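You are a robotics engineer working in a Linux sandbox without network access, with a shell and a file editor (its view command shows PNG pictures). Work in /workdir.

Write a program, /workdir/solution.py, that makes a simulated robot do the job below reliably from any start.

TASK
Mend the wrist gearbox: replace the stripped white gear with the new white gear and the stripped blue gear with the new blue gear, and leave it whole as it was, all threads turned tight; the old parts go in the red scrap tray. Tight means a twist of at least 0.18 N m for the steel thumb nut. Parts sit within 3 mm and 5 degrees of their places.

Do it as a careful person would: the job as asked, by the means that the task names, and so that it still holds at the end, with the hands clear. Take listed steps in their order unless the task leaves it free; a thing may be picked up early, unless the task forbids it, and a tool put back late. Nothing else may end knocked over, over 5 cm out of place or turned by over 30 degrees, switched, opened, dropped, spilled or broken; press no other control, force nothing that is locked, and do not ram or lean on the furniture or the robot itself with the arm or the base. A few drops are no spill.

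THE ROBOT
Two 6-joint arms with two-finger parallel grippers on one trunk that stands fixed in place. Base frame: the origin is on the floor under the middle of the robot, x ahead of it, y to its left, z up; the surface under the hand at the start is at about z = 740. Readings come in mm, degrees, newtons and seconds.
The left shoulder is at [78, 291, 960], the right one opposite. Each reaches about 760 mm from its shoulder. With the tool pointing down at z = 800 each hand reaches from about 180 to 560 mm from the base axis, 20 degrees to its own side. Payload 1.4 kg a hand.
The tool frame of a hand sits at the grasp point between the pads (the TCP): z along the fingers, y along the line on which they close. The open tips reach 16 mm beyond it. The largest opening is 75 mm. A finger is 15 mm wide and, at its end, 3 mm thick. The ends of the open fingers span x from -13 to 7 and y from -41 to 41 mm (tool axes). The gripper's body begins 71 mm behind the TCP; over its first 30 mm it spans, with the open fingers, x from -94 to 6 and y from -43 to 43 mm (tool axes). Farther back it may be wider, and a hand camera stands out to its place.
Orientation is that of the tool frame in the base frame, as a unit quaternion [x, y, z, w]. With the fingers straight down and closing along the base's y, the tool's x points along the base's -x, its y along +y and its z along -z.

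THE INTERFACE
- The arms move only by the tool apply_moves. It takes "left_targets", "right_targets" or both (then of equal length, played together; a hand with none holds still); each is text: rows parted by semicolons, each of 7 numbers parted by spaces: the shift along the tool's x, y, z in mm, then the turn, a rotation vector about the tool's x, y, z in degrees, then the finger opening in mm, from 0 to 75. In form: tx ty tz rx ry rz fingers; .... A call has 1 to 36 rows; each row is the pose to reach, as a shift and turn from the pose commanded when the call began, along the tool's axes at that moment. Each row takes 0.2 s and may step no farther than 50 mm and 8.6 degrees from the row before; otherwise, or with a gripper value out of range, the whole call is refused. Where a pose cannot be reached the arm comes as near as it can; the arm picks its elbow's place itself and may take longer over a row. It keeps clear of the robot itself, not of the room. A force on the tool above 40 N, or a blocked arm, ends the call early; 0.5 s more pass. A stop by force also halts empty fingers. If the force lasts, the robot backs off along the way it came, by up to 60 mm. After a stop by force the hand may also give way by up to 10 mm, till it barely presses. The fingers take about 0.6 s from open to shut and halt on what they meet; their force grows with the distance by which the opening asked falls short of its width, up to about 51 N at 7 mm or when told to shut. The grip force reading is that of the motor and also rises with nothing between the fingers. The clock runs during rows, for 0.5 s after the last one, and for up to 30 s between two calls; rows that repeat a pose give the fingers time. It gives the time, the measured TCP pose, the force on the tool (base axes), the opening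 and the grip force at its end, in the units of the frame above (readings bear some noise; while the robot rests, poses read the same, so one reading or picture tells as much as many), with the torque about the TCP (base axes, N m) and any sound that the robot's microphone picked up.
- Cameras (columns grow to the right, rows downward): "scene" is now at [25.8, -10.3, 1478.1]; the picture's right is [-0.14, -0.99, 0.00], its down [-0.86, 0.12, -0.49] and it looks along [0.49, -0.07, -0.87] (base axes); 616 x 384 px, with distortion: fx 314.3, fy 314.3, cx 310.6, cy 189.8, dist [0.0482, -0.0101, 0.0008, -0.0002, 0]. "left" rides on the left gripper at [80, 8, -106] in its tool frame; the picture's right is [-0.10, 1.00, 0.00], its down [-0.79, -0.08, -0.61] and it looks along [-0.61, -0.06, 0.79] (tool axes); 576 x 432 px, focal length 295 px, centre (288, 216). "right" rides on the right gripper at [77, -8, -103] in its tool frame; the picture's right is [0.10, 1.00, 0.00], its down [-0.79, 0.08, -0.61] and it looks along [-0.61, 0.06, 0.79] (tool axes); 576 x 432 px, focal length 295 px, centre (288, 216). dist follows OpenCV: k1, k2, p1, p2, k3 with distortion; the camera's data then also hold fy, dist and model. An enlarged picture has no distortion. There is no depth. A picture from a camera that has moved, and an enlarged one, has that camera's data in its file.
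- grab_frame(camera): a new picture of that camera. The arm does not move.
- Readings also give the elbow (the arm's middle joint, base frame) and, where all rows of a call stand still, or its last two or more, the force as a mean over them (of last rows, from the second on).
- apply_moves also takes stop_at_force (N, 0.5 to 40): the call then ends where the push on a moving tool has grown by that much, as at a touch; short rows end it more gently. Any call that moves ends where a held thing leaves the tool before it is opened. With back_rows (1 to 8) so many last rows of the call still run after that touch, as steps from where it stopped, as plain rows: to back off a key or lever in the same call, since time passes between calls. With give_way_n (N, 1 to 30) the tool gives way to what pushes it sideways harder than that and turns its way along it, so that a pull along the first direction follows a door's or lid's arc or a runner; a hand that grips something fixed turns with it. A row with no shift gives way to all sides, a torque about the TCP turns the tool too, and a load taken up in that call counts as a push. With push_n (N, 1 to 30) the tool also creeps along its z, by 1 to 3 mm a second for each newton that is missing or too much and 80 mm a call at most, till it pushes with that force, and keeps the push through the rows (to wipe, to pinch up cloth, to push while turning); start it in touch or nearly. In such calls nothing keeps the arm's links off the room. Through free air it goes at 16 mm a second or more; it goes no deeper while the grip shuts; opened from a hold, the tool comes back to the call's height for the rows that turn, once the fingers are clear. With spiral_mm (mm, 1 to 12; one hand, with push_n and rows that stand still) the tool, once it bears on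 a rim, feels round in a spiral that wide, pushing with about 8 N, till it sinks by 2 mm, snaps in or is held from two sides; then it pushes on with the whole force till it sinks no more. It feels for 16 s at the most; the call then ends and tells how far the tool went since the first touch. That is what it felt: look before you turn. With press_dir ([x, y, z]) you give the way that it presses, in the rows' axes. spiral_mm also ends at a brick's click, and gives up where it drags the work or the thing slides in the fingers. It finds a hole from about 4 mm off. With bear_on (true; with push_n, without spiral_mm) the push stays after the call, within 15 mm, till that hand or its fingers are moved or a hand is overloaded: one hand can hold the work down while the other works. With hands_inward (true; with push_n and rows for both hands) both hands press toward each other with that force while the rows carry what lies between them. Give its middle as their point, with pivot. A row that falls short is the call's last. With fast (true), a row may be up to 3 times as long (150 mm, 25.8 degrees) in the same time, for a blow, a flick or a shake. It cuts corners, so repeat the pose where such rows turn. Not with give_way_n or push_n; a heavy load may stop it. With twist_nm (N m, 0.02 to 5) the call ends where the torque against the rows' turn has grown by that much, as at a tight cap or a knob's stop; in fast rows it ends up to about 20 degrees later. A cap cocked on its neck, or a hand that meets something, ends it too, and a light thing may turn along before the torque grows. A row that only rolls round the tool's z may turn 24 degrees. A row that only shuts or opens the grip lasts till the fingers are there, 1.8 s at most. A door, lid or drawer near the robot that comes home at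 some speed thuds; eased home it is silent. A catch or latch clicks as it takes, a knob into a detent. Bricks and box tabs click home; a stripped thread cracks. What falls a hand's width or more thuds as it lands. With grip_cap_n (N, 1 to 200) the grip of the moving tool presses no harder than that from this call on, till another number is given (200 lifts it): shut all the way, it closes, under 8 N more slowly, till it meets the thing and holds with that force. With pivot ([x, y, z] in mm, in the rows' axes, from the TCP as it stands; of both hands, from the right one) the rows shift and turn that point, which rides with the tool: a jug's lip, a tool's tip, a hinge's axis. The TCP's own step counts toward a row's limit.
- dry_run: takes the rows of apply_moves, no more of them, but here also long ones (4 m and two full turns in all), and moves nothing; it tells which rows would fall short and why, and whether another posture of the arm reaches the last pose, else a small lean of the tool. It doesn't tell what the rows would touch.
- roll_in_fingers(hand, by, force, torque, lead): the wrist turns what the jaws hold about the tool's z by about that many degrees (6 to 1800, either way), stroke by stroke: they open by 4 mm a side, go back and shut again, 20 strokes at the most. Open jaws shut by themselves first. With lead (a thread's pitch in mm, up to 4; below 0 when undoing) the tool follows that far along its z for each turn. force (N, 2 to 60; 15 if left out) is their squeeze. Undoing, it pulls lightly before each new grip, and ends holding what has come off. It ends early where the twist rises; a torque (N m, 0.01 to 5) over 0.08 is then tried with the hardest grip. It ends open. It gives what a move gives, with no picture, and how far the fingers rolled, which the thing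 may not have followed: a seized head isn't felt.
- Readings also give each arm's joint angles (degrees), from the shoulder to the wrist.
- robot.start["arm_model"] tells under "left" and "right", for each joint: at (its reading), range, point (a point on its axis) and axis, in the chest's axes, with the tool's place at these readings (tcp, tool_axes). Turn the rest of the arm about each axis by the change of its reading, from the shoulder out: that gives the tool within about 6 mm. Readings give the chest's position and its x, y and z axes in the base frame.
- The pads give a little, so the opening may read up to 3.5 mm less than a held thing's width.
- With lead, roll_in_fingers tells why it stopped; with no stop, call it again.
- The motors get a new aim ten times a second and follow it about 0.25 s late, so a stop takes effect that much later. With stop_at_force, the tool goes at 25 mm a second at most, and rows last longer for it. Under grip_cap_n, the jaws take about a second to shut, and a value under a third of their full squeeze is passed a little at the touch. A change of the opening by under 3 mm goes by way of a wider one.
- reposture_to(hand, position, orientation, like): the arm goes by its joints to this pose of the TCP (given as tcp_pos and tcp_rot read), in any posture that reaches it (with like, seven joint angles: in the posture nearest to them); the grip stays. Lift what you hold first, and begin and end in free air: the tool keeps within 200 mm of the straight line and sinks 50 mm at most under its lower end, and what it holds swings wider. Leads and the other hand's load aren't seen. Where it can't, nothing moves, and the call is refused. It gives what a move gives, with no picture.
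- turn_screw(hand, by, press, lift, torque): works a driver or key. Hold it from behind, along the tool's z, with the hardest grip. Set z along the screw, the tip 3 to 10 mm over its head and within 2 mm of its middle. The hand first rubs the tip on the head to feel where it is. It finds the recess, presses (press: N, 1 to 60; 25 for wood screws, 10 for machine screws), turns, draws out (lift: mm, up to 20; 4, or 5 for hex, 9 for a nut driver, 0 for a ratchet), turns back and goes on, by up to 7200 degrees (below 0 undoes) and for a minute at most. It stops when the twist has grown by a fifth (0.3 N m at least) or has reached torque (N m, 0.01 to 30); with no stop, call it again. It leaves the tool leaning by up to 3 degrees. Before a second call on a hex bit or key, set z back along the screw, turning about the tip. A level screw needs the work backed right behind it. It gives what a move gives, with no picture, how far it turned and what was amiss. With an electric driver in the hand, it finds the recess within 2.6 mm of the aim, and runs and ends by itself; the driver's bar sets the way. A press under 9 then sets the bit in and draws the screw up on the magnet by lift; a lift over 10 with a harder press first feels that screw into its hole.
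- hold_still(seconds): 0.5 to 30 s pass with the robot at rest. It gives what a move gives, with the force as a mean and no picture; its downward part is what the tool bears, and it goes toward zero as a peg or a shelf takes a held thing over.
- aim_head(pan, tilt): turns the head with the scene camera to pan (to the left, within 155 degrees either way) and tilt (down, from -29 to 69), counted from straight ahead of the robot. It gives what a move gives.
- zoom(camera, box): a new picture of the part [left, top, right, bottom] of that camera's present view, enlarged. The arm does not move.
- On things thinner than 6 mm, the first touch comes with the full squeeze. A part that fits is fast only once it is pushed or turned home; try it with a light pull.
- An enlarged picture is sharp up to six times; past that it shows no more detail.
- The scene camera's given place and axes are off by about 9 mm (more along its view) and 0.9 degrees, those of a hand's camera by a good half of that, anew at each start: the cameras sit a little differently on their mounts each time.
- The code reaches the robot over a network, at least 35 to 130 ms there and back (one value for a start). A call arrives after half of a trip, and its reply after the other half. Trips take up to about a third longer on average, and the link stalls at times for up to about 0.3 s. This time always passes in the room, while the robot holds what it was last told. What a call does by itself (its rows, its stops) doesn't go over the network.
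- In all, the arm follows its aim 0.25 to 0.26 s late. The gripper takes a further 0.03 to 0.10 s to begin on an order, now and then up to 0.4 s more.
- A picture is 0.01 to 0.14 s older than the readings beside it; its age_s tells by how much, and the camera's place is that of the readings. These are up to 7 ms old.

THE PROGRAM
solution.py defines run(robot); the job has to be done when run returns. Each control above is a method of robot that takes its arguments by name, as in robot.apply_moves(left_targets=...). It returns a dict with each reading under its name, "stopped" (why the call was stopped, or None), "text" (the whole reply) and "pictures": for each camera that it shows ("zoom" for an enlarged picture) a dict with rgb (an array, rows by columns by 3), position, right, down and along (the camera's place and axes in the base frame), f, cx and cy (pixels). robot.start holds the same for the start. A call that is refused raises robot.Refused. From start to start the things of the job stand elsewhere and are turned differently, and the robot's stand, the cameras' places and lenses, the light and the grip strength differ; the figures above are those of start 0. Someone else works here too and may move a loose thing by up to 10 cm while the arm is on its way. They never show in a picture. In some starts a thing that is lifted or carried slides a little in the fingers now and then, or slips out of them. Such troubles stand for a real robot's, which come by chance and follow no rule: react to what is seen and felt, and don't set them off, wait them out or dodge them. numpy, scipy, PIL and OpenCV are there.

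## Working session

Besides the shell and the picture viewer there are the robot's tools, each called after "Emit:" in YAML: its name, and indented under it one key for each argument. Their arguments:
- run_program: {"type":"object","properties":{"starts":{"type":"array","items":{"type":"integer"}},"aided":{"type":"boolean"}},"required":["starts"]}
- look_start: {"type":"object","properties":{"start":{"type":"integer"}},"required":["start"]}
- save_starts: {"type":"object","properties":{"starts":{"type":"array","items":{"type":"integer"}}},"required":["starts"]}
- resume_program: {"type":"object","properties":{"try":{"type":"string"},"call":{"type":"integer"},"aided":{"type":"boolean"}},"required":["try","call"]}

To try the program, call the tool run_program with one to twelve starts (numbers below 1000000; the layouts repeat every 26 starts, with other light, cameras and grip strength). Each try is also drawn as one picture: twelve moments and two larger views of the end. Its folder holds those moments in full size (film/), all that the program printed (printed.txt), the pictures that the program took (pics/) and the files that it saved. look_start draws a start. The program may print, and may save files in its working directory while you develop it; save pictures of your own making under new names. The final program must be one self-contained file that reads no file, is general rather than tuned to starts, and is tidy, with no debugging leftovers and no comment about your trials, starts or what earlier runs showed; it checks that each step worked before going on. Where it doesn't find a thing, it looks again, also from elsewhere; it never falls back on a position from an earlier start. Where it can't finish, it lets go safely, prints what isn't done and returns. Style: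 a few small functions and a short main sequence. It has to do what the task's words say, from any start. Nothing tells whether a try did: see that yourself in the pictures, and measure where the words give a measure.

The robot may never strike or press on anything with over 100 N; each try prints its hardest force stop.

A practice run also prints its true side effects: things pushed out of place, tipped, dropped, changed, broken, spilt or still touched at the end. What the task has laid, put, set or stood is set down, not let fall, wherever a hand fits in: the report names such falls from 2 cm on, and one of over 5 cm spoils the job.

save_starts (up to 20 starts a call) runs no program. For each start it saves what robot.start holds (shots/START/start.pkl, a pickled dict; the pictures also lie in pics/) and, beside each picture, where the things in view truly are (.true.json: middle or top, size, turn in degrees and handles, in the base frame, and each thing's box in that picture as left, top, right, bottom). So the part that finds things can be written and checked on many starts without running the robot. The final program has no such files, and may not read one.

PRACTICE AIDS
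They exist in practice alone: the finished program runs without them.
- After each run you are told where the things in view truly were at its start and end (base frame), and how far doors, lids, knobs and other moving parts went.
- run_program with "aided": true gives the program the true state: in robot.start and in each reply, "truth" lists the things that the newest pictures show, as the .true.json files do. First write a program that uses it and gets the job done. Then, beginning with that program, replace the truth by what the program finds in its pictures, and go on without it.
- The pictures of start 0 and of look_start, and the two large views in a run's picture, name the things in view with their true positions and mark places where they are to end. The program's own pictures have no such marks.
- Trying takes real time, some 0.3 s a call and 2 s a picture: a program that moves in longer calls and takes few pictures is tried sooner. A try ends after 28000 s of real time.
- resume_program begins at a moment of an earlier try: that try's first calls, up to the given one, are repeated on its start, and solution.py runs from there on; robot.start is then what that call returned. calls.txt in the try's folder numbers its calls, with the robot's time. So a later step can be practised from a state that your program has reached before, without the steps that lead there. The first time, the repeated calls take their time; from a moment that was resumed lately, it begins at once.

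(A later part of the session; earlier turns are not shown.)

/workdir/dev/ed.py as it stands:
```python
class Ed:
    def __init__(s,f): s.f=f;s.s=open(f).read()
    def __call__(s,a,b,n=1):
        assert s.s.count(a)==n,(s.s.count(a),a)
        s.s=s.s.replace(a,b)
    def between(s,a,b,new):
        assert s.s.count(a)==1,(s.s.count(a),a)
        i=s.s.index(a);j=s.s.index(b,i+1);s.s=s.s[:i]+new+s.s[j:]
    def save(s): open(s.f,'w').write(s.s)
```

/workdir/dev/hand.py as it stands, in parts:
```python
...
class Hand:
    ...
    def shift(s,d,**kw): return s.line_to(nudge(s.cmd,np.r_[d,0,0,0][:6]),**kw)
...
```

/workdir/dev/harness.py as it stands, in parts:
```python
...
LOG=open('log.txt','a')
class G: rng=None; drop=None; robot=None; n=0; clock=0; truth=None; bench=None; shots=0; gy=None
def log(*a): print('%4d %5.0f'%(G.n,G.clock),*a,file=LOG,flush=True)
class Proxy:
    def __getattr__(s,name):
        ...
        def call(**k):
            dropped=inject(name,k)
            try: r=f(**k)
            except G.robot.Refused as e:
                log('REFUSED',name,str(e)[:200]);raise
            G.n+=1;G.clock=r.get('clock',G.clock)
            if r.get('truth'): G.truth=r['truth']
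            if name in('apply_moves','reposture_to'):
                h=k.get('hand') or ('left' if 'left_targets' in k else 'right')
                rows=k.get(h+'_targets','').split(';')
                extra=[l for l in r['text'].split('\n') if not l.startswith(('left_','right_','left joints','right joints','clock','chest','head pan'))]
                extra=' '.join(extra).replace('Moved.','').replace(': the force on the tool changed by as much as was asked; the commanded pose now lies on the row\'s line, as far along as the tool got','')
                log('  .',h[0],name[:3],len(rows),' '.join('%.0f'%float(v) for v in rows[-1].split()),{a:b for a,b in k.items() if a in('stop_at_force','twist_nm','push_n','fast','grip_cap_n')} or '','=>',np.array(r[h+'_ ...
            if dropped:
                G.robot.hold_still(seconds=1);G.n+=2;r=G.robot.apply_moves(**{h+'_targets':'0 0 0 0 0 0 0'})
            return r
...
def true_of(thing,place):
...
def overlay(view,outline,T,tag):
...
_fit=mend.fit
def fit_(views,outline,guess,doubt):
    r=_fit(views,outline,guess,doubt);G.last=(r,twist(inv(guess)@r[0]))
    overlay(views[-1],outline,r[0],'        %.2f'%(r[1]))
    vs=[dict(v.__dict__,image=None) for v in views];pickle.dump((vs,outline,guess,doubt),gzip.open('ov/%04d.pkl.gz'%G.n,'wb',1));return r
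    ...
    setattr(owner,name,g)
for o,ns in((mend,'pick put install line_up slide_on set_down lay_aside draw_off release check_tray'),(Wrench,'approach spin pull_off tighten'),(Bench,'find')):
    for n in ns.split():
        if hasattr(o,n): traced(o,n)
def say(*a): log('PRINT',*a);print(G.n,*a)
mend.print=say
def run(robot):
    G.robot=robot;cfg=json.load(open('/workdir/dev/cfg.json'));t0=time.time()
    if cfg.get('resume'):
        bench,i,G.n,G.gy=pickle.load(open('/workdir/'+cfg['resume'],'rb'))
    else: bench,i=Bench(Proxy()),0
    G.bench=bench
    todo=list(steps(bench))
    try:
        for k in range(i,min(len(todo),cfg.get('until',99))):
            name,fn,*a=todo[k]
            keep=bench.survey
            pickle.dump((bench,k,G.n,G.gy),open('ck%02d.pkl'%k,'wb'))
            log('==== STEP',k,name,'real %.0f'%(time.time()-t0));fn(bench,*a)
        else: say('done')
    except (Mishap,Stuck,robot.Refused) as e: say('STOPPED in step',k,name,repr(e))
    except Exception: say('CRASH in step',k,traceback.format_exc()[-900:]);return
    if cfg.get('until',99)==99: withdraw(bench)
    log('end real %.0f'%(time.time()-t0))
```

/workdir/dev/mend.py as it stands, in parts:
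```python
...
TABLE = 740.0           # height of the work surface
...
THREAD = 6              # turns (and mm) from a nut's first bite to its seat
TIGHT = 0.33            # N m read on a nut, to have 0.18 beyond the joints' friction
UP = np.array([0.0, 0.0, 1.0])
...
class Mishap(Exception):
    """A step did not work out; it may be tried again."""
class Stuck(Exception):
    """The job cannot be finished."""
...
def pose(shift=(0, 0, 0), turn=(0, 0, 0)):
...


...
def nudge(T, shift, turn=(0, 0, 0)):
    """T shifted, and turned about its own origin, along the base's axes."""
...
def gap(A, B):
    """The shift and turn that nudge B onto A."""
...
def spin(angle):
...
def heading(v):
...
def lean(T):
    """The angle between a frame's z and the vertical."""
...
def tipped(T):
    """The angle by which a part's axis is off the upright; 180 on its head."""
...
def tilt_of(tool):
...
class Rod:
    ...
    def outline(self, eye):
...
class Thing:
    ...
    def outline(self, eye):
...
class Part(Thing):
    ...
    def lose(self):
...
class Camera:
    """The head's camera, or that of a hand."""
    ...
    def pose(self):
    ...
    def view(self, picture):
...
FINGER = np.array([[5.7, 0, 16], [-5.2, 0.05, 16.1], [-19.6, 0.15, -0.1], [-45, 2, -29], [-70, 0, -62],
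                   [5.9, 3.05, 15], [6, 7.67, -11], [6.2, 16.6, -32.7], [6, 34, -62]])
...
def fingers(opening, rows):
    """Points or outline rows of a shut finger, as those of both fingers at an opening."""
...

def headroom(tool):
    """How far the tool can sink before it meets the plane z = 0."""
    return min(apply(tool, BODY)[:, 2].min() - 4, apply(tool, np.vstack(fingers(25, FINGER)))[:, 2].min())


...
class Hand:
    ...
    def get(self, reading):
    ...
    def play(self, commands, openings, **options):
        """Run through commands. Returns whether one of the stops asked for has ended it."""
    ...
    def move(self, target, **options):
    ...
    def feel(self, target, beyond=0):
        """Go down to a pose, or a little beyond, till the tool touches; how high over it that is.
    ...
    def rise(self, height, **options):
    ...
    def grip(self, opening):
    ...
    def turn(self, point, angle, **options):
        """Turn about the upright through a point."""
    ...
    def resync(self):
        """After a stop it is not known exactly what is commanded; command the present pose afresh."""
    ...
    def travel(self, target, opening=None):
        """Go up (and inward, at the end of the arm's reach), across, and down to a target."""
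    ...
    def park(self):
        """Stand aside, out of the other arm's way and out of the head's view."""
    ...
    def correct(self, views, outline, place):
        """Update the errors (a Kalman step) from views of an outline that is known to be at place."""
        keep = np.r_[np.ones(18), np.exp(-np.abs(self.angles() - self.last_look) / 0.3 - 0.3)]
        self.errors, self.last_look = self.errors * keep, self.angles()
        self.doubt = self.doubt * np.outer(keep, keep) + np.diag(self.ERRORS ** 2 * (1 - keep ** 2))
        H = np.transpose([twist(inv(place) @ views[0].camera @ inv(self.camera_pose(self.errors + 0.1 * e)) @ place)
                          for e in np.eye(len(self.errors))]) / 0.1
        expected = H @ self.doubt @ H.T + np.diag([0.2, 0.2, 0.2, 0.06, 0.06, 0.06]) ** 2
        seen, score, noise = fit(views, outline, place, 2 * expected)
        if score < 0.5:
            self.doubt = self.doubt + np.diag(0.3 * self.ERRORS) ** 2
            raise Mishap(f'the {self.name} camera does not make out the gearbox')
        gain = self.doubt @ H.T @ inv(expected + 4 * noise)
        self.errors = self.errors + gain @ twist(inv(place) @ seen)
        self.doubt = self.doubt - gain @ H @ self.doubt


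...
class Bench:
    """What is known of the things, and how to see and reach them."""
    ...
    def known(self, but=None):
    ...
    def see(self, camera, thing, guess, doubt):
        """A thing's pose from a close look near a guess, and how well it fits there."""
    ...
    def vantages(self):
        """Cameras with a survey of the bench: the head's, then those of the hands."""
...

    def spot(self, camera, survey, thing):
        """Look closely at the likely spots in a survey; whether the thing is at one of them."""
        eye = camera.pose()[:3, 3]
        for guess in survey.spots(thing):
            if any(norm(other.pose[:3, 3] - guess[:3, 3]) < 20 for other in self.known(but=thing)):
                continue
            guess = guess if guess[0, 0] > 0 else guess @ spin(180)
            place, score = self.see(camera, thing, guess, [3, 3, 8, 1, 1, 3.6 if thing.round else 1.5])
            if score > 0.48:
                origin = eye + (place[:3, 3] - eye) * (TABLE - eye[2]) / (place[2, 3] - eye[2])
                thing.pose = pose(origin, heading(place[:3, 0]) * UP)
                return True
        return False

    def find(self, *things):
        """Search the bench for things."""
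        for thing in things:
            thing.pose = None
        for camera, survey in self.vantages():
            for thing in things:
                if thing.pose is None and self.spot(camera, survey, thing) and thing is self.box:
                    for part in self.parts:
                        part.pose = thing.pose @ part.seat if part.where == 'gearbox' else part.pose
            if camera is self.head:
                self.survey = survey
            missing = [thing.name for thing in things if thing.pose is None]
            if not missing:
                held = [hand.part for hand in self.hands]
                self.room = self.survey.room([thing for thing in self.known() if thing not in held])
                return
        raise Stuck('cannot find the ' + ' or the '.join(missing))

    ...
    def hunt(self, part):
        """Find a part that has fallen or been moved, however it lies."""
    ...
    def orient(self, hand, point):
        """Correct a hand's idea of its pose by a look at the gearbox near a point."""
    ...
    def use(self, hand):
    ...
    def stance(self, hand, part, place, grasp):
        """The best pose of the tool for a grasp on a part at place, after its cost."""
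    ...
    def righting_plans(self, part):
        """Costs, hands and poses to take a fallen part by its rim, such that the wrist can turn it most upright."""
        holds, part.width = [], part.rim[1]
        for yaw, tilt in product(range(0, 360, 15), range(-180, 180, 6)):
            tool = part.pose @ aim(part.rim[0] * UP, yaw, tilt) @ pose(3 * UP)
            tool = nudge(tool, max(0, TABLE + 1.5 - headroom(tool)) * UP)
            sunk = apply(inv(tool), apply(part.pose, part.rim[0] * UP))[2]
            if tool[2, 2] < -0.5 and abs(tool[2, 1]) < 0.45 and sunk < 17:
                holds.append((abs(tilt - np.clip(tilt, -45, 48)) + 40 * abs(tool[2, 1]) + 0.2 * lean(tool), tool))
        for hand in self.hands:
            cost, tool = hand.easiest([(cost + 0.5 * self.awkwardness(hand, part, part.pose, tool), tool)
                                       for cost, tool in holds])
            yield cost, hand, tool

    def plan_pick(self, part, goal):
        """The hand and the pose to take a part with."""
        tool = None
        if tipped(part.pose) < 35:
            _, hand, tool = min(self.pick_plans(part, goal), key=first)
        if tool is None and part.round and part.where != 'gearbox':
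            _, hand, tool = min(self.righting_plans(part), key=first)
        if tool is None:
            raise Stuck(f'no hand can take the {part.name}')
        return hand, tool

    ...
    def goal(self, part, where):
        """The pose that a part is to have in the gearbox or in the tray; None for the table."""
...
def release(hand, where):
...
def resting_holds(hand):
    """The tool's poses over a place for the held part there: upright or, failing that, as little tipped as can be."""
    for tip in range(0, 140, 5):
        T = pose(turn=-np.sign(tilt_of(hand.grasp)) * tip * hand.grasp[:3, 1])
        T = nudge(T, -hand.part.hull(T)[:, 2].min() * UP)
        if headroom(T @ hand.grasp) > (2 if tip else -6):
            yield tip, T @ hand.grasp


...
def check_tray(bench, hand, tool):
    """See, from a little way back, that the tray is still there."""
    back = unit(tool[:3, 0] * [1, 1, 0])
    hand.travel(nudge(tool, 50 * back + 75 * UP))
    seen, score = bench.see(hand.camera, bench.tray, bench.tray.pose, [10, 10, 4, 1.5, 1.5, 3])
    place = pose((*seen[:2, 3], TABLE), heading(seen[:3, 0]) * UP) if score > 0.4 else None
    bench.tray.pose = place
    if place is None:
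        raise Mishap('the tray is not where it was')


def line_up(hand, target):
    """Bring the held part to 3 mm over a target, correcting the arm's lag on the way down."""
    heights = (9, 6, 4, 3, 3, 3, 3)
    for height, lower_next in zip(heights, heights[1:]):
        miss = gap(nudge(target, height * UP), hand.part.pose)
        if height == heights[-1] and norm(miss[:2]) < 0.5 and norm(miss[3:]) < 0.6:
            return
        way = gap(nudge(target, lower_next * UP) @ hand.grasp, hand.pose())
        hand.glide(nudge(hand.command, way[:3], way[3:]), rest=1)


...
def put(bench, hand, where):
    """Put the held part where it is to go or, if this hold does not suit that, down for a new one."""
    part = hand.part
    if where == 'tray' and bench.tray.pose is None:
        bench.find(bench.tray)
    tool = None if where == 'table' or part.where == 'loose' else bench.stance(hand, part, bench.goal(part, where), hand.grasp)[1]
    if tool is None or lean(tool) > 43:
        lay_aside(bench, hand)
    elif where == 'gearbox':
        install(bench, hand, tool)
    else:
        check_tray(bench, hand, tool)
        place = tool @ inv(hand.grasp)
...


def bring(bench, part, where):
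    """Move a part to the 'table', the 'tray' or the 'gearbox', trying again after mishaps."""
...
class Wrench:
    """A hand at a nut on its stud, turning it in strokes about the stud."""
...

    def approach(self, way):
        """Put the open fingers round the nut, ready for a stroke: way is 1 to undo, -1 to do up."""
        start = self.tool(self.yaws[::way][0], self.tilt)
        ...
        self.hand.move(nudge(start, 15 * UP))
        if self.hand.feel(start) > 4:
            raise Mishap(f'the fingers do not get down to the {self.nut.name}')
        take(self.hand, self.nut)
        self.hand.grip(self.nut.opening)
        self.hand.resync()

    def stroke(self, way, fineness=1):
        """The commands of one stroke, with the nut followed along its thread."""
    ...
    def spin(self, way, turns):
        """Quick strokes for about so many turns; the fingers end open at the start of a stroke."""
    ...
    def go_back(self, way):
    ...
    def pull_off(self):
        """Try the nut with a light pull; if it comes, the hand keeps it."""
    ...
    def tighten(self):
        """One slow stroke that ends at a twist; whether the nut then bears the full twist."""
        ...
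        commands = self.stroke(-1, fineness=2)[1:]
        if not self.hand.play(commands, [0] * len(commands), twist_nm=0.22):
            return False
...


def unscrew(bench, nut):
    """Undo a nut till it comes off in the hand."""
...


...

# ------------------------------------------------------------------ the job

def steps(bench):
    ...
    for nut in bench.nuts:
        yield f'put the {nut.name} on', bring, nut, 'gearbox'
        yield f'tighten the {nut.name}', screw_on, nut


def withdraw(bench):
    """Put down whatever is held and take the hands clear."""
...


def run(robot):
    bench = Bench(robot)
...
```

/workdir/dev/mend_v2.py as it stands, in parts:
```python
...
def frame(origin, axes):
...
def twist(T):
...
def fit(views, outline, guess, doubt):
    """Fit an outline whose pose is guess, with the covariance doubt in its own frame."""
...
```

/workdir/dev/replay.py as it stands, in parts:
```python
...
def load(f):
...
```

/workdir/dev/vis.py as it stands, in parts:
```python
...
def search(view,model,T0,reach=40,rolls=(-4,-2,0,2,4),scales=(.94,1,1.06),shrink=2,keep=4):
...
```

```bash
cd /workdir && PYTHONPATH=dev python3 - <<'EOF'
from ed import Ed
rep=Ed('dev/mend.py')
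rep("turn=-np.sign(tilt_of(hand.grasp))","turn=np.sign(tilt_of(hand.grasp))")
rep('''def headroom(tool):''','''def headroom(tool, opening):''')
rep("fingers(25, FINGER)","fingers(opening, FINGER)")
rep("headroom(tool))","headroom(tool, part.opening))")
rep("headroom(T @ hand.grasp)","headroom(T @ hand.grasp, hand.part.width)")
rep("            _, hand, tool = min(self.righting_plans(part), key=first)\n","            _, hand, tool = min(self.righting_plans(part), key=first)\n            part.where = 'loose'\n")
rep.between("    def find(self, *things):","            if not missing:",'''    def find(self, *missing):
        """Search the bench for things that stand on it."""
        for camera, survey in self.vantages():
            missing = [thing for thing in missing if not self.spot(camera, survey, thing)]
            if camera is self.head:
                self.survey = survey
''')
rep("' or the '.join(missing))","' or the '.join(thing.name for thing in missing))")
rep("""                thing.pose = pose(origin, heading(place[:3, 0]) * UP)
                return True
""","""                self.shift(thing, pose(origin, heading(place[:3, 0]) * UP))
                return True
""")
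rep('''    def spot(self, camera''','''    def shift(self, thing, place):
        """Record a thing's pose, with that of the parts in it."""
        for part in self.parts:
            if thing is {'gearbox': self.box, 'tray': self.tray}.get(part.where):
                part.pose = place @ (part.seat if thing.pose is None else inv(thing.pose) @ part.pose)
        thing.pose = place

    def spot(self, camera''')
rep("for other in self.known(but=thing)):\n                continue","for other in self.known(but=thing)\n                   if other in self.parts and other.where == 'table' or other is self.box):\n                continue")
rep.between("    place = pose((*seen[:2, 3], TABLE), heading(seen[:3, 0]) * UP) if score > 0.4","def line_up",'''    if score < 0.5:
        bench.find(bench.tray)
        raise Mishap('the tray was not where it had been')
    bench.shift(bench.tray, pose((*seen[:2, 3], TABLE), heading(seen[:3, 0]) * UP))


''')
rep.between("    if where == 'tray' and bench.tray.pose is None:","    if tool is None or lean(tool) > 43","""    tool = None
    if where != 'table' and part.where != 'loose':
        tool = bench.stance(hand, part, bench.goal(part, where), hand.grasp)[1]
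""")
rep.between("def unscrew(bench, nut):","# ------------------------------------------------------------------ the job",'''    def let_go(self):
        """Leave the nut, and see how high over its seat it is."""
        self.hand.grip(self.nut.opening)
        self.hand.resync()
        self.hand.move(nudge(self.tool(self.yaws[-1] if self.nut.pose is None else heading(-self.hand.pose()[:3, 0]), self.tilt), 30 * UP))
        self.bench.orient(self.hand, self.nut.pose[:3, 3])
        seat = self.bench.box.pose @ self.nut.seat
        seen, score = self.bench.see(self.hand.camera, self.nut, seat, [1, 1, 3, 0.7, 0.7, 3.6])
        if score < 0.4:
            raise Mishap(f'the {self.nut.name} is not seen on its stud')
        return gap(seen, seat)[2]


def still_on(bench, nut):
    """After a mishap: find the nut, and tell whether it is still on its stud."""
    before = nut.pose
    nut.lose()
    bench.hunt(nut)
    if norm(gap(nut.pose, before)[:2]) < 9 and tipped(nut.pose) < 8:
        nut.pose, nut.where = before, 'gearbox'
    return nut.where == 'gearbox'


def unscrew(bench, nut):
    """Undo a nut till it comes off."""
    for _ in range(3):
        try:
            wrench = Wrench(bench, nut)
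            wrench.approach(1)
            wrench.spin(1, THREAD + 0.6 - gap(nut.pose, bench.box.pose @ nut.seat)[2])
            for _ in range(5):
                if wrench.pull_off():
                    return
                wrench.go_back(1)
                wrench.spin(1, 0.7)
        except Mishap as mishap:
            print(mishap)
        if not still_on(bench, nut):
            return
    raise Stuck(f'the {nut.name} does not come off')


def screw_on(bench, nut):
    """Put a nut on its stud, run it down and tighten it. One that binds on the way is started afresh."""
    for _ in range(4):
        bring(bench, nut, 'gearbox')
        try:
            wrench = Wrench(bench, nut)
            wrench.approach(-1)
            wrench.spin(-1, gap(nut.pose, bench.box.pose @ nut.seat)[2] - 0.1)
            if not any(wrench.tighten() for _ in range(10)):
                raise Mishap(f'the {nut.name} turns on without getting tight')
            if wrench.let_go() < 3:
                return
            unscrew(bench, nut)
        except Mishap as mishap:
            print(mishap)
            still_on(bench, nut)
    raise Stuck(f'the {nut.name} does not get tight')


''')
rep("""        self.hand.move(nudge(self.tool(self.yaws[-1] if self.nut.pose is None else heading(-self.hand.pose()[:3, 0]), self.tilt), 30 * UP))
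""","""        self.hand.rise(35)
""")
rep("""        self.hand.grip(self.nut.opening)
        self.hand.resync()
        self.hand.rise(35)
""","""        self.hand.grip(self.nut.opening)
        self.hand.rise(35)
""")
rep.between("        if not self.hand.play(commands, [0] * len(commands), twist_nm=0.22):","    def let_go",'''        if self.hand.play(commands, [0] * len(commands), twist_nm=0.22):
            for _ in range(5):
                self.hand.turn(self.nut.pose[:3, 3], -4)
                if self.hand.get('moment')[2] > TIGHT:
                    return True
        self.go_back(-1)
        return False

''')
rep("""        yield f'put the {nut.name} on', bring, nut, 'gearbox'
        yield f'tighten the {nut.name}', screw_on, nut
""","""        yield f'screw the {nut.name} on', screw_on, nut
""")
rep.between("def withdraw(bench):","def run(robot):",'''def lower(bench, hand):
    """As a last resort, lower the held part where it is till it touches, and let go."""
    hand.feel(nudge(hand.pose(), (TABLE - hand.part.pose[2, 3]) * UP), beyond=10)
    release(hand, 'loose')


def withdraw(bench):
    """Put down whatever is held and take the hands clear."""
    for hand in sorted(bench.hands, key=lambda hand: hand.parked):
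        for put_down in (lay_aside, lay_aside, lower):
            try:
                if hand.part:
                    put_down(bench, hand)
                hand.park()
            except (Mishap, Stuck, bench.robot.Refused) as trouble:
                print(trouble)


''')
rep.save()
EOF
python3 -c "
import sys;sys.path.insert(0,'dev');import mend"; python3 -m pyflakes dev/mend.py 2>/dev/null; sed -n '/^    def shift/,/^    def landings/p' dev/mend.py; sed -n '/^    def tighten/,/^def still_on/p' dev/mend.py
```

```text
    def shift(self, thing, place):
        """Record a thing's pose, with that of the parts in it."""
        for part in self.parts:
            if thing is {'gearbox': self.box, 'tray': self.tray}.get(part.where):
                part.pose = place @ (part.seat if thing.pose is None else inv(thing.pose) @ part.pose)
        thing.pose = place

    def spot(self, camera, survey, thing):
        """Look closely at the likely spots in a survey; whether the thing is at one of them."""
        eye = camera.pose()[:3, 3]
        for guess in survey.spots(thing):
            if any(norm(other.pose[:3, 3] - guess[:3, 3]) < 20 for other in self.known(but=thing)
                   if other in self.parts and other.where == 'table' or other is self.box):
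                continue
            guess = guess if guess[0, 0] > 0 else guess @ spin(180)
            place, score = self.see(camera, thing, guess, [3, 3, 8, 1, 1, 3.6 if thing.round else 1.5])
            if score > 0.48:
                origin = eye + (place[:3, 3] - eye) * (TABLE - eye[2]) / (place[2, 3] - eye[2])
                self.shift(thing, pose(origin, heading(place[:3, 0]) * UP))
                return True
        return False

    def find(self, *missing):
        """Search the bench for things that stand on it."""
        for camera, survey in self.vantages():
            missing = [thing for thing in missing if not self.spot(camera, survey, thing)]
            if camera is self.head:
                self.survey = survey
            if not missing:
                held = [hand.part for hand in self.hands]
                self.room = self.survey.room([thing for thing in self.known() if thing not in held])
                return
        raise Stuck('cannot find the ' + ' or the '.join(thing.name for thing in missing))

    def landings(self, part, T, eye):
    def tighten(self):
        """One slow stroke that ends at a twist; whether the nut then bears the full twist."""
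        take(self.hand, self.nut)
        commands = self.stroke(-1, fineness=2)[1:]
        if self.hand.play(commands, [0] * len(commands), twist_nm=0.22):
            for _ in range(5):
                self.hand.turn(self.nut.pose[:3, 3], -4)
                if self.hand.get('moment')[2] > TIGHT:
                    return True
        self.go_back(-1)
        return False

    def let_go(self):
        """Leave the nut, and see how high over its seat it is."""
        self.hand.grip(self.nut.opening)
        self.hand.rise(35)
        self.bench.orient(self.hand, self.nut.pose[:3, 3])
        seat = self.bench.box.pose @ self.nut.seat
        seen, score = self.bench.see(self.hand.camera, self.nut, seat, [1, 1, 3, 0.7, 0.7, 3.6])
        if score < 0.4:
            raise Mishap(f'the {self.nut.name} is not seen on its stud')
        return gap(seen, seat)[2]


def still_on(bench, nut):
```

```bash
cd /workdir && PYTHONPATH=dev python3 - <<'EOF'
from ed import Ed
rep=Ed('dev/mend.py')
rep("for other in self.known(but=thing)\n                   if other in self.parts and other.where == 'table' or other is self.box):","for other in self.known(but=thing)):")
rep.between("    def approach(self, way):","        if self.hand.feel(start) > 4",'''    def hover(self):
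        self.bench.use(self.hand)
        self.hand.travel(nudge(self.tool(np.median(self.yaws), self.tilt), 30 * UP), opening=self.nut.opening)
        self.bench.orient(self.hand, self.nut.pose[:3, 3])

    def approach(self, way):
        """Put the open fingers round the nut, ready for a stroke: way is 1 to undo, -1 to do up."""
        start = self.tool(self.yaws[::way][0], self.tilt)
        self.hover()
        self.hand.move(nudge(start, 15 * UP))
''')
rep.between("    def let_go(self):","def still_on",'''    def leave(self):
        """Let go of the nut, and see whether it is down on the bar."""
        self.hand.grip(self.nut.opening)
        self.hover()
        seat = self.bench.box.pose @ self.nut.seat
        seen, score = self.bench.see(self.hand.camera, self.nut, seat, [1, 1, 3, 0.7, 0.7, 3.6])
        if score < 0.4:
            raise Mishap(f'the {self.nut.name} is not seen on its stud')
        height = gap(seen, seat)[2]
        self.nut.pose = seat if height < 3 else nudge(seat, height * UP)
        return height < 3


''')
rep("if wrench.let_go() < 3:","if wrench.leave():")
rep.save()
rep=Ed('dev/harness.py')
rep("r=G.robot.apply_moves(**{h+'_targets':'0 0 0 0 0 0 0'})","r=dict(G.robot.apply_moves(**{h+'_targets':'0 0 0 0 0 0 0'}),stopped='injected')")
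rep("(Bench,'find')","(Bench,'find hunt')")
rep("def say(*a):","""_lr=Bench.look_round
def lr(b,cam,part,point):
    t0=time.time();G.quiet=True
    try: e,s,T=_lr(b,cam,part,point)
    finally: G.quiet=False
    log('look_round',cam.name,part.name,point[:2],'%.0fs %.2f'%(time.time()-t0,s),*((T[:3,3],'tip %d'%tipped(T),true_of(part,T)) if s else ()))
    if s>.4:
        overlay(G.view,b.outline(part,T,G.view.eye),T,'%.2f'%s);pickle.dump((b,cam.name,part.name,point,dict(G.view.__dict__,image=None)),gzip.open('ov/%04d.hunt.gz'%G.n,'wb',1))
    return e,s,T
Bench.look_round=lr
_zoom=Camera.zoom
def zoom(*a): G.view=_zoom(*a);return G.view
Camera.zoom=zoom
_note=Bench.note
def note(b,part,T):
    _note(b,part,T);log('note',part.name,part.where,'tip %d'%tipped(T),[(t['centre'],t['tilt']) for t in G.truth or () if t['name']==short(part) and 'centre' in t])
Bench.note=note
def short(p): return p.name.replace('new ','').replace('left ','steel ').replace('right ','steel ')
_pp=Bench.plan_pick
def pp(b,part,goal):
    t0=time.time();h,tool=_pp(b,part,goal);log('plan',h.name,'%.0fs tilt %d head %d slope %.2f needed %d width %d'%(time.time()-t0,tilt_of(tool),heading(-tool[:3,0]),tool[2,1],tilt_of(inv(part.pose)@tool),part.width));return h,tool
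Bench.plan_pick=pp
def say(*a):""")
rep("    r=_fit(views,outline,guess,doubt);G.last","    if G.quiet: return _fit(views,outline,guess,doubt)\n    r=_fit(views,outline,guess,doubt);G.last")
rep("class G: rng=None;","class G: quiet=False; rng=None;")
rep("            log('==== STEP',k,name,'real %.0f'%(time.time()-t0));fn(bench,*a)","""            G.rng=np.random.default_rng([k,int(abs(bench.box.pose[0,3])*100) if k else 0,cfg.get('seed',0)])
            G.drop=G.rng.uniform(*cfg['drop']) if k in cfg.get('steps',()) and G.rng.random()<cfg.get('p',1) else None
            log('==== STEP',k,name,'real %.0f'%(time.time()-t0));fn(bench,*a)""")
rep.save()
EOF
echo '{"drop":[28,55],"steps":[2,4,5,6,7,8,9,10,11,12,13,14],"p":0.6}' > dev/cfg.json; cat solution.py
```

```text
import sys
sys.path.insert(0, '/workdir/dev')
import harness


def run(robot):
    harness.run(robot)
```

Emit:
run_program:
  starts: [19,12,13,14]
  aided: true

```text
start 19: the program ran to its end; ended at 1715 s after 781 calls; force stops 0; side effects: none; picture: runs/025_start19/film.png
truly, at the start (base frame, mm): white gear middle [421.0, 277.0, 759.0], turned 98.0 degrees; blue gear middle [599.0, -116.0, 755.0], turned -165.0 degrees; brass gear middle [490.0, -82.0, 809.0], turned -90.0 degrees; bearing bar middle [490.0, -50.0, 824.0], turned -90.0 degrees; steel thumb nut middle [490.0, 38.0, 835.0], turned -90.0 degrees; steel thumb nut middle [490.0, -138.0, 835.0], turned -90.0 degrees; stripped white gear middle [490.0, -19.0, 800.0], turned -90.0 degrees; stripped blue gear middle [490.0, -50.0, 804.0], turned -90.0 degrees; red scrap tray top [490.0, -340.0, 744.0], turned -90.0 degrees; red scrap tray middle [490.0, -340.0, 754.0], turned -90.0 degrees
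truly, at the end (base frame, mm): white gear middle [490.0, -19.0, 800.0], turned 80.0 degrees; blue gear middle [490.0, -50.0, 804.0], turned 176.0 degrees; brass gear middle [490.0, -82.0, 809.0], turned -79.0 degrees; bearing bar middle [490.0, -50.0, 824.0], turned -90.0 degrees; steel thumb nut middle [490.0, 38.0, 835.0], turned -61.0 degrees; steel thumb nut middle [382.0, -12.0, 753.0], turned 112.0 degrees; stripped white gear middle [491.0, -370.0, 763.0], turned -103.0 degrees; stripped blue gear middle [492.0, -310.0, 759.0], turned -107.0 degrees; red scrap tray top [490.0, -340.0, 744.0], turned -90.0 degrees; red scrap tray middle [490.0, -340.0, 754.0], turned -90.0 degrees
74 the left thumb nut slipped out of the fingers
134 the right thumb nut slipped out of the fingers
296 the new blue gear slipped out of the fingers
344 the brass gear slipped out of the fingers
361 the brass gear slipped out of the fingers
362 the right arm was stopped: stopped in row 1 (right hand): the held thing left the tool; the commanded pose is now the measured one
406 the bearing bar slipped out of the fingers
472 the left thumb nut does not find its pin
573 the right thumb nut has not gone home
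589 the right thumb nut is not where it was
600 the right thumb nut is not where it was
694 the right thumb nut does not come to stand
701 the right thumb nut does not come to stand
708 the right thumb nut does not come to stand
715 the right thumb nut does not come to stand
723 the right thumb nut does not come to stand
730 the right thumb nut does not come to stand
737 the right thumb nut does not come to stand
744 the right thumb nut does not come to stand
752 the right thumb nut does not come to stand
759 the right thumb nut does not come to stand
759 STOPPED in step 14 screw the right thumb nut on Stuck('the right thumb nut cannot be brought to the gearbox')
766 the right thumb nut does not come to stand
773 the right thumb nut does not come to stand

start 12: the program ran to its end; ended at 1037 s after 573 calls; force stops 0; side effects: none; picture: runs/025_start12/film.png
truly, at the start (base frame, mm): white gear middle [477.0, 317.0, 759.0], turned 132.0 degrees; blue gear middle [629.0, 299.0, 755.0], turned -179.0 degrees; brass gear middle [490.0, -82.0, 809.0], turned -90.0 degrees; bearing bar middle [490.0, -50.0, 824.0], turned -90.0 degrees; steel thumb nut middle [490.0, 38.0, 835.0], turned -90.0 degrees; steel thumb nut middle [490.0, -138.0, 835.0], turned -90.0 degrees; stripped white gear middle [490.0, -18.0, 800.0], turned -90.0 degrees; stripped blue gear middle [490.0, -50.0, 804.0], turned -90.0 degrees; red scrap tray top [490.0, -340.0, 744.0], turned -90.0 degrees; red scrap tray middle [490.0, -340.0, 754.0], turned -90.0 degrees
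truly, at the end (base frame, mm): white gear middle [490.0, -18.0, 800.0], turned 113.0 degrees; blue gear middle [490.0, -50.0, 804.0], turned 176.0 degrees; brass gear middle [490.0, -81.0, 809.0], turned -90.0 degrees; bearing bar middle [490.0, -50.0, 824.0], turned -90.0 degrees; steel thumb nut middle [490.0, 38.0, 835.0], turned -18.0 degrees; steel thumb nut middle [490.0, -138.0, 835.0], turned -10.0 degrees; stripped white gear middle [489.0, -370.0, 763.0], turned -119.0 degrees; stripped blue gear middle [489.0, -310.0, 759.0], turned -131.0 degrees; red scrap tray top [490.0, -340.0, 744.0], turned -90.0 degrees; red scrap tray middle [490.0, -340.0, 754.0], turned -90.0 degrees
73 the left thumb nut slipped out of the fingers
133 the right thumb nut slipped out of the fingers
194 the stripped blue gear slipped out of the fingers
290 the new blue gear slipped out of the fingers
341 the brass gear slipped out of the fingers
389 the bearing bar slipped out of the fingers
571 done

start 13: the program ran to its end; ended at 375 s after 164 calls; force stops 0; side effects: none; picture: runs/025_start13/film.png
truly, at the start (base frame, mm): white gear middle [376.0, 135.0, 759.0], turned 57.0 degrees; blue gear middle [424.0, 438.0, 755.0], turned -95.0 degrees; brass gear middle [490.0, 18.0, 809.0], turned -90.0 degrees; bearing bar middle [490.0, 50.0, 824.0], turned -90.0 degrees; steel thumb nut middle [490.0, 138.0, 835.0], turned -90.0 degrees; steel thumb nut middle [490.0, -38.0, 835.0], turned -90.0 degrees; stripped white gear middle [490.0, 81.0, 800.0], turned -90.0 degrees; stripped blue gear middle [490.0, 50.0, 804.0], turned -90.0 degrees; red scrap tray top [490.0, -240.0, 744.0], turned -90.0 degrees; red scrap tray middle [490.0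, -240.0, 754.0], turned -90.0 degrees
truly, at the end (base frame, mm): white gear middle [376.0, 135.0, 759.0], turned 57.0 degrees; blue gear middle [424.0, 438.0, 755.0], turned -95.0 degrees; brass gear middle [490.0, 18.0, 809.0], turned -90.0 degrees; bearing bar middle [490.0, 50.0, 824.0], turned -90.0 degrees; steel thumb nut middle [378.0, 29.0, 747.0], turned 59.0 degrees; steel thumb nut middle [378.0, -35.0, 747.0], turned 53.0 degrees; stripped white gear middle [490.0, 81.0, 800.0], turned -90.0 degrees; stripped blue gear middle [490.0, 50.0, 804.0], turned -90.0 degrees; red scrap tray top [490.0, -240.0, 744.0], turned -90.0 degrees; red scrap tray middle [490.0, -240.0, 754.0], turned -90.0 degrees
116 the right thumb nut slipped out of the fingers
135 the right thumb nut slipped out of the fingers
154 the bearing bar slipped out of the fingers
164 STOPPED in step 5 take the bearing bar off Stuck('no hand can take the bearing bar')

start 14: the program ran to its end; ended at 46 s after 31 calls; force stops 0; side effects: none; picture: runs/025_start14/film.png
truly, at the start (base frame, mm): white gear middle [548.0, 160.0, 759.0], turned -65.0 degrees; blue gear middle [460.0, 287.0, 755.0], turned 70.0 degrees; brass gear middle [490.0, -82.0, 809.0], turned -90.0 degrees; bearing bar middle [490.0, -50.0, 824.0], turned -90.0 degrees; steel thumb nut middle [490.0, 38.0, 835.0], turned -90.0 degrees; steel thumb nut middle [490.0, -138.0, 835.0], turned -90.0 degrees; stripped white gear middle [490.0, -19.0, 800.0], turned -90.0 degrees; stripped blue gear middle [490.0, -50.0, 804.0], turned -90.0 degrees; red scrap tray top [490.0, -340.0, 744.0], turned -90.0 degrees; red scrap tray middle [490.0, -340.0, 754.0], turned -90.0 degrees
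truly, at the end (base frame, mm): white gear middle [548.0, 160.0, 759.0], turned -65.0 degrees; blue gear middle [460.0, 287.0, 755.0], turned 70.0 degrees; brass gear middle [490.0, -82.0, 809.0], turned -90.0 degrees; bearing bar middle [490.0, -50.0, 824.0], turned -90.0 degrees; steel thumb nut middle [490.0, 38.0, 835.0], turned -90.0 degrees; steel thumb nut middle [490.0, -138.0, 835.0], turned -90.0 degrees; stripped white gear middle [490.0, -19.0, 800.0], turned -90.0 degrees; stripped blue gear middle [490.0, -50.0, 804.0], turned -90.0 degrees; red scrap tray top [490.0, -340.0, 744.0], turned -90.0 degrees; red scrap tray middle [490.0, -340.0, 754.0], turned -90.0 degrees
15 the left camera does not make out its fingers
18 the left camera does not make out its fingers
21 the left camera does not make out its fingers
24 the left camera does not make out its fingers
27 the left camera does not make out its fingers
30 the left camera does not make out its fingers
30 STOPPED in step 0 find the things Stuck('the left hand cannot find its bearings')
```

```bash
cd /workdir; grep -n "mount" runs/025_start*/log.txt | cut -c1-120; ls runs/025_start14/ov; python3 dev/tile.py /tmp/a.png 3 1 runs/025_start14/ov/00{15,18,21}.jpg $(ls runs/025_start13/ov/*.jpg | sed -n 5p) 
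```

```text
runs/025_start12/log.txt:12:  15    20 mount left 0.77 [  70.6   11.2 -100.8]
runs/025_start12/log.txt:20:  29    38 mount right 0.81 [  75.2  -10.2 -100.5]
runs/025_start12/log.txt:554: 484   872   . l app 20 -9 3 4 45 -2 111 0 {'twist_nm': 0.22} => [489.8  37.8 853.5] o 24.0
runs/025_start12/log.txt:634: 558  1023   . r app 20 -6 5 4 45 0 111 0 {'twist_nm': 0.22} => [ 487.3 -144.5  846.9] o 24
runs/025_start13/log.txt:12:  15    23 mount right 0.75 [  73.5   -7.5 -100.6]
runs/025_start13/log.txt:20:  29    42 mount left 0.78 [  72.8    4.  -104.4]
runs/025_start14/log.txt:12:  15    23 mount left 0.48 [  79.5    7.6 -105.3]
runs/025_start14/log.txt:15:  18    26 mount left 0.45 [  79.5    7.6 -105.3]
runs/025_start14/log.txt:18:  21    30 mount left 0.36 [  79.5    7.6 -105.3]
runs/025_start14/log.txt:21:  24    34 mount left 0.37 [  79.5    7.6 -105.3]
runs/025_start14/log.txt:24:  27    38 mount left 0.41 [  79.5    7.6 -105.3]
runs/025_start14/log.txt:27:  30    40 mount left 0.42 [  79.5    7.6 -105.3]
runs/025_start19/log.txt:13:  16    23 mount left 0.78 [  81.5    6.6 -105. ]
runs/025_start19/log.txt:21:  30    41 mount right 0.81 [  81.7  -10.6 -103.7]
runs/025_start19/log.txt:604: 523   941   . l app 20 -6 8 1 45 2 111 0 {'twist_nm': 0.22} => [488.6  40.8 846.1] o 24.4 
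0009.jpg
0009.pkl.gz
0010.jpg
0010.pkl.gz
0011.jpg
0011.pkl.gz
0012.jpg
0012.pkl.gz
0015.jpg
0015.pkl.gz
0018.jpg
0018.pkl.gz
0021.jpg
0021.pkl.gz
0024.jpg
0024.pkl.gz
0027.jpg
0027.pkl.gz
0030.jpg
0030.pkl.gz
```

View /tmp/a.png

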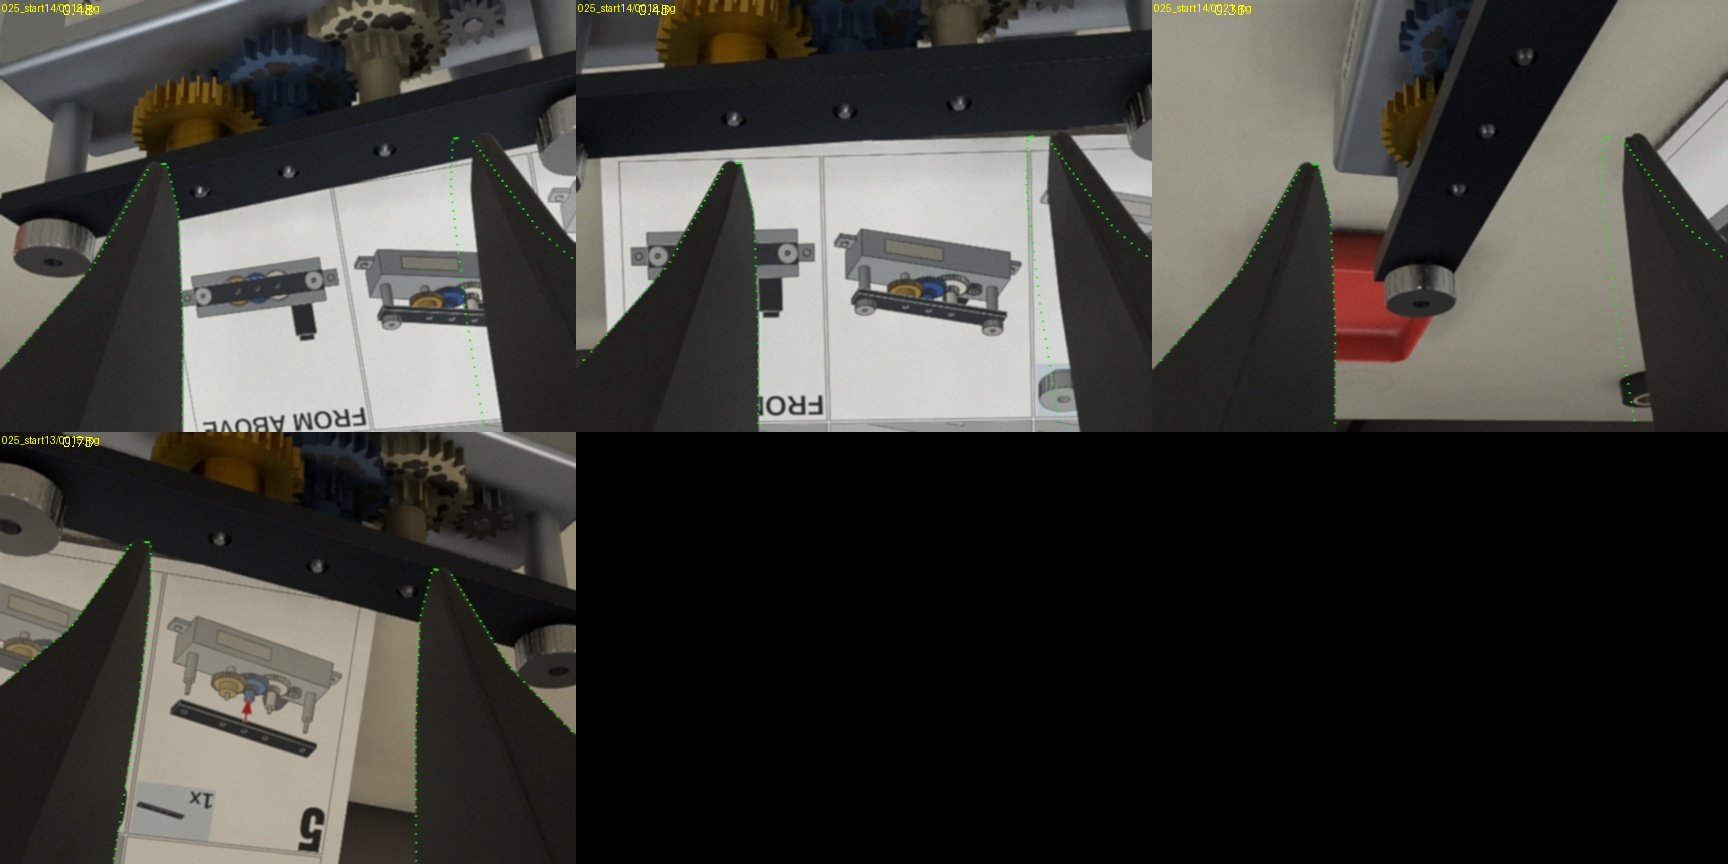

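```bash
cd /workdir && cat > /tmp/v.py <<'EOF'
import sys,glob,re;sys.path.insert(0,'/workdir/dev')
from replay import *
import mend_v2
found={}
for f in glob.glob('runs/02[1-5]_start*/log.txt'):
    s=int(f.split('start')[1].split('/')[0])
    for l in open(f):
        m=re.search(r' mount (\w+) (\S+) \[(.*)\]',l)
        if m: found[s,m[1]]=(m[2],np.array(m[3].split(),float))
G=[]
for s in range(40):
    st=pickle.load(open(f'shots/{s}/start.pkl','rb'))
    for h in('left','right'):
        p=st['pictures'][h];T=pose(st[h+'_tcp_pos'],Rotation.from_quat(st[h+'_tcp_rot']).as_rotvec(degrees=True))
        M=inv(T)@frame(p['position'],[p[a] for a in('right','down','along')]);G.append(M[:3,3]*[1,1 if h=='left' else -1,1])
        if (s,h) in found: print(s,h,'given',M[:3,3],twist(M)[3:],'f',p['f'],'found',*found[s,h])
print(np.mean(G,0),np.std(G,0))
for n in (15,18,21):
    vs,ol,g,db=load('runs/025_start14/ov/%04d.pkl.gz'%n)
    for mod,d in ((mend_v2,5),(mend,5),(mend,8),(mend,12)):
        T,s,_=mod.fit(vs,ol,g,[d,d,d,.4,.4,.4]);print(n,mod.__name__,d,'%.2f'%s,(inv(T)@vs[0].camera)[:3,3])
EOF
OMP_NUM_THREADS=1 python3 /tmp/v.py
```

```text
0 left given [  79.     7.6 -105.4] [-28.4 -31.5  91.9] f 295.2 found 0.68 [ 79.5   4.5 -97.5]
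0 right given [  77.8   -7.8 -102.7] [-30.6 -27.8  81.3] f 295.2 found 0.79 [  87.    -9.6 -115.5]
1 left given [  80.1    7.8 -105.5] [-28.6 -31.3  91.6] f 295.2 found 0.80 [  83.4    4.  -107.4]
1 right given [  77.7   -7.1 -103.3] [-30.7 -27.7  81. ] f 295.2 found 0.73 [  86.3   -8.3 -116. ]
3 left given [  80.     7.8 -104.9] [-28.4 -31.3  91.6] f 295.2 found 0.79 [  88.6   -1.3 -113.9]
3 right given [  79.4   -7.2 -105.2] [-30.5 -27.7  81.1] f 295.2 found 0.90 [ 77.9  -5.1 -96.5]
4 left given [  79.7    8.2 -105.1] [-28.4 -31.4  91.7] f 295.2 found 0.80 [  79.5    7.8 -103.2]
4 right given [  78.9   -7.6 -105.7] [-30.5 -27.7  81. ] f 295.2 found 0.78 [  81.8   -7.4 -107.9]
6 left given [  79.3    6.9 -104.9] [-28.5 -31.4  91.7] f 295.2 found 0.73 [  78.1   12.1 -107.1]
6 right given [  79.8   -7.9 -105.6] [-30.6 -27.8  81.1] f 295.2 found 0.73 [  87.2   -5.9 -115.4]
8 left given [  80.1    7.8 -105.2] [-28.4 -31.4  91.7] f 295.2 found 0.77 [ 79.6   5.5 -99.1]
8 right given [  80.7   -7.4 -105.1] [-30.7 -27.8  80.9] f 295.2 found 0.69 [  76.9   -6.4 -110.2]
10 left given [  79.7    7.7 -105.4] [-28.4 -31.3  91.7] f 295.2 found 0.79 [  87.4   12.  -111.7]
10 right given [  79.9   -7.2 -105.8] [-30.6 -27.7  81.1] f 295.2 found 0.83 [  82.9   -8.9 -104.4]
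11 left given [  79.2    7.9 -105.4] [-28.4 -31.3  91.7] f 295.2 found 0.76 [  91.     6.  -110.3]
11 right given [  79.1   -8.3 -105.6] [-30.5 -27.8  81.1] f 295.2 found 0.79 [  82.9   -7.5 -109.1]
12 left given [  79.1    7.8 -105.1] [-28.4 -31.3  91.7] f 295.2 found 0.77 [  70.6   11.2 -100.8]
12 right given [  79.3   -8.1 -105.6] [-30.5 -27.7  81.2] f 295.2 found 0.81 [  75.2  -10.2 -100.5]
13 left given [  79.8    8.  -105.3] [-28.4 -31.4  91.8] f 295.2 found 0.78 [  72.8    4.  -104.4]
13 right given [  79.7   -7.2 -105.6] [-30.6 -27.7  81.1] f 295.2 found 0.75 [  73.5   -7.5 -100.6]
14 left given [  79.6    7.9 -105.1] [-28.6 -31.2  91.7] f 295.2 found 0.42 [  79.5    7.6 -105.3]
17 left given [  79.3    8.3 -105.1] [-28.4 -31.2  91.8] f 295.2 found 0.80 [ 77.4   7.8 -99.5]
17 right given [  79.2   -8.  -105.3] [-30.6 -27.6  81.1] f 295.2 found 0.71 [  82.2   -6.6 -102.4]
18 left given [  79.2    7.4 -105.4] [-28.4 -31.4  91.7] f 295.2 found 0.81 [  81.2    7.9 -102.4]
18 right given [  79.8   -8.  -105.8] [-30.4 -27.8  81. ] f 295.2 found 0.74 [  75.6   -7.4 -112.3]
19 left given [  79.1    8.1 -105.1] [-28.4 -31.4  91.7] f 295.2 found 0.78 [  81.5    6.6 -105. ]
19 right given [  79.3   -8.2 -105.5] [-30.6 -27.7  81.1] f 295.2 found 0.81 [  81.7  -10.6 -103.7]
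[  79.5    7.7 -105.3] [0.5 0.4 0.5]
15 mend_v2 5 0.42 [  79.6    4.8 -101.3]
15 mend 5 0.48 [ 76.4   3.5 -96.4]
15 mend 8 0.71 [ 71.8   2.2 -88.9]
15 mend 12 0.71 [ 71.8   2.2 -88.9]
18 mend_v2 5 0.43 [ 76.6   3.9 -96.9]
18 mend 5 0.45 [ 76.6   3.9 -96.9]
18 mend 8 0.83 [ 72.1   2.6 -88.5]
18 mend 12 0.83 [ 72.1   2.6 -88.5]
21 mend_v2 5 0.35 [  78.9    4.8 -100.7]
21 mend 5 0.36 [ 76.5   3.8 -97. ]
21 mend 8 0.87 [ 72.1   2.7 -88.5]
21 mend 12 0.87 [ 72.1   2.7 -88.5]
```

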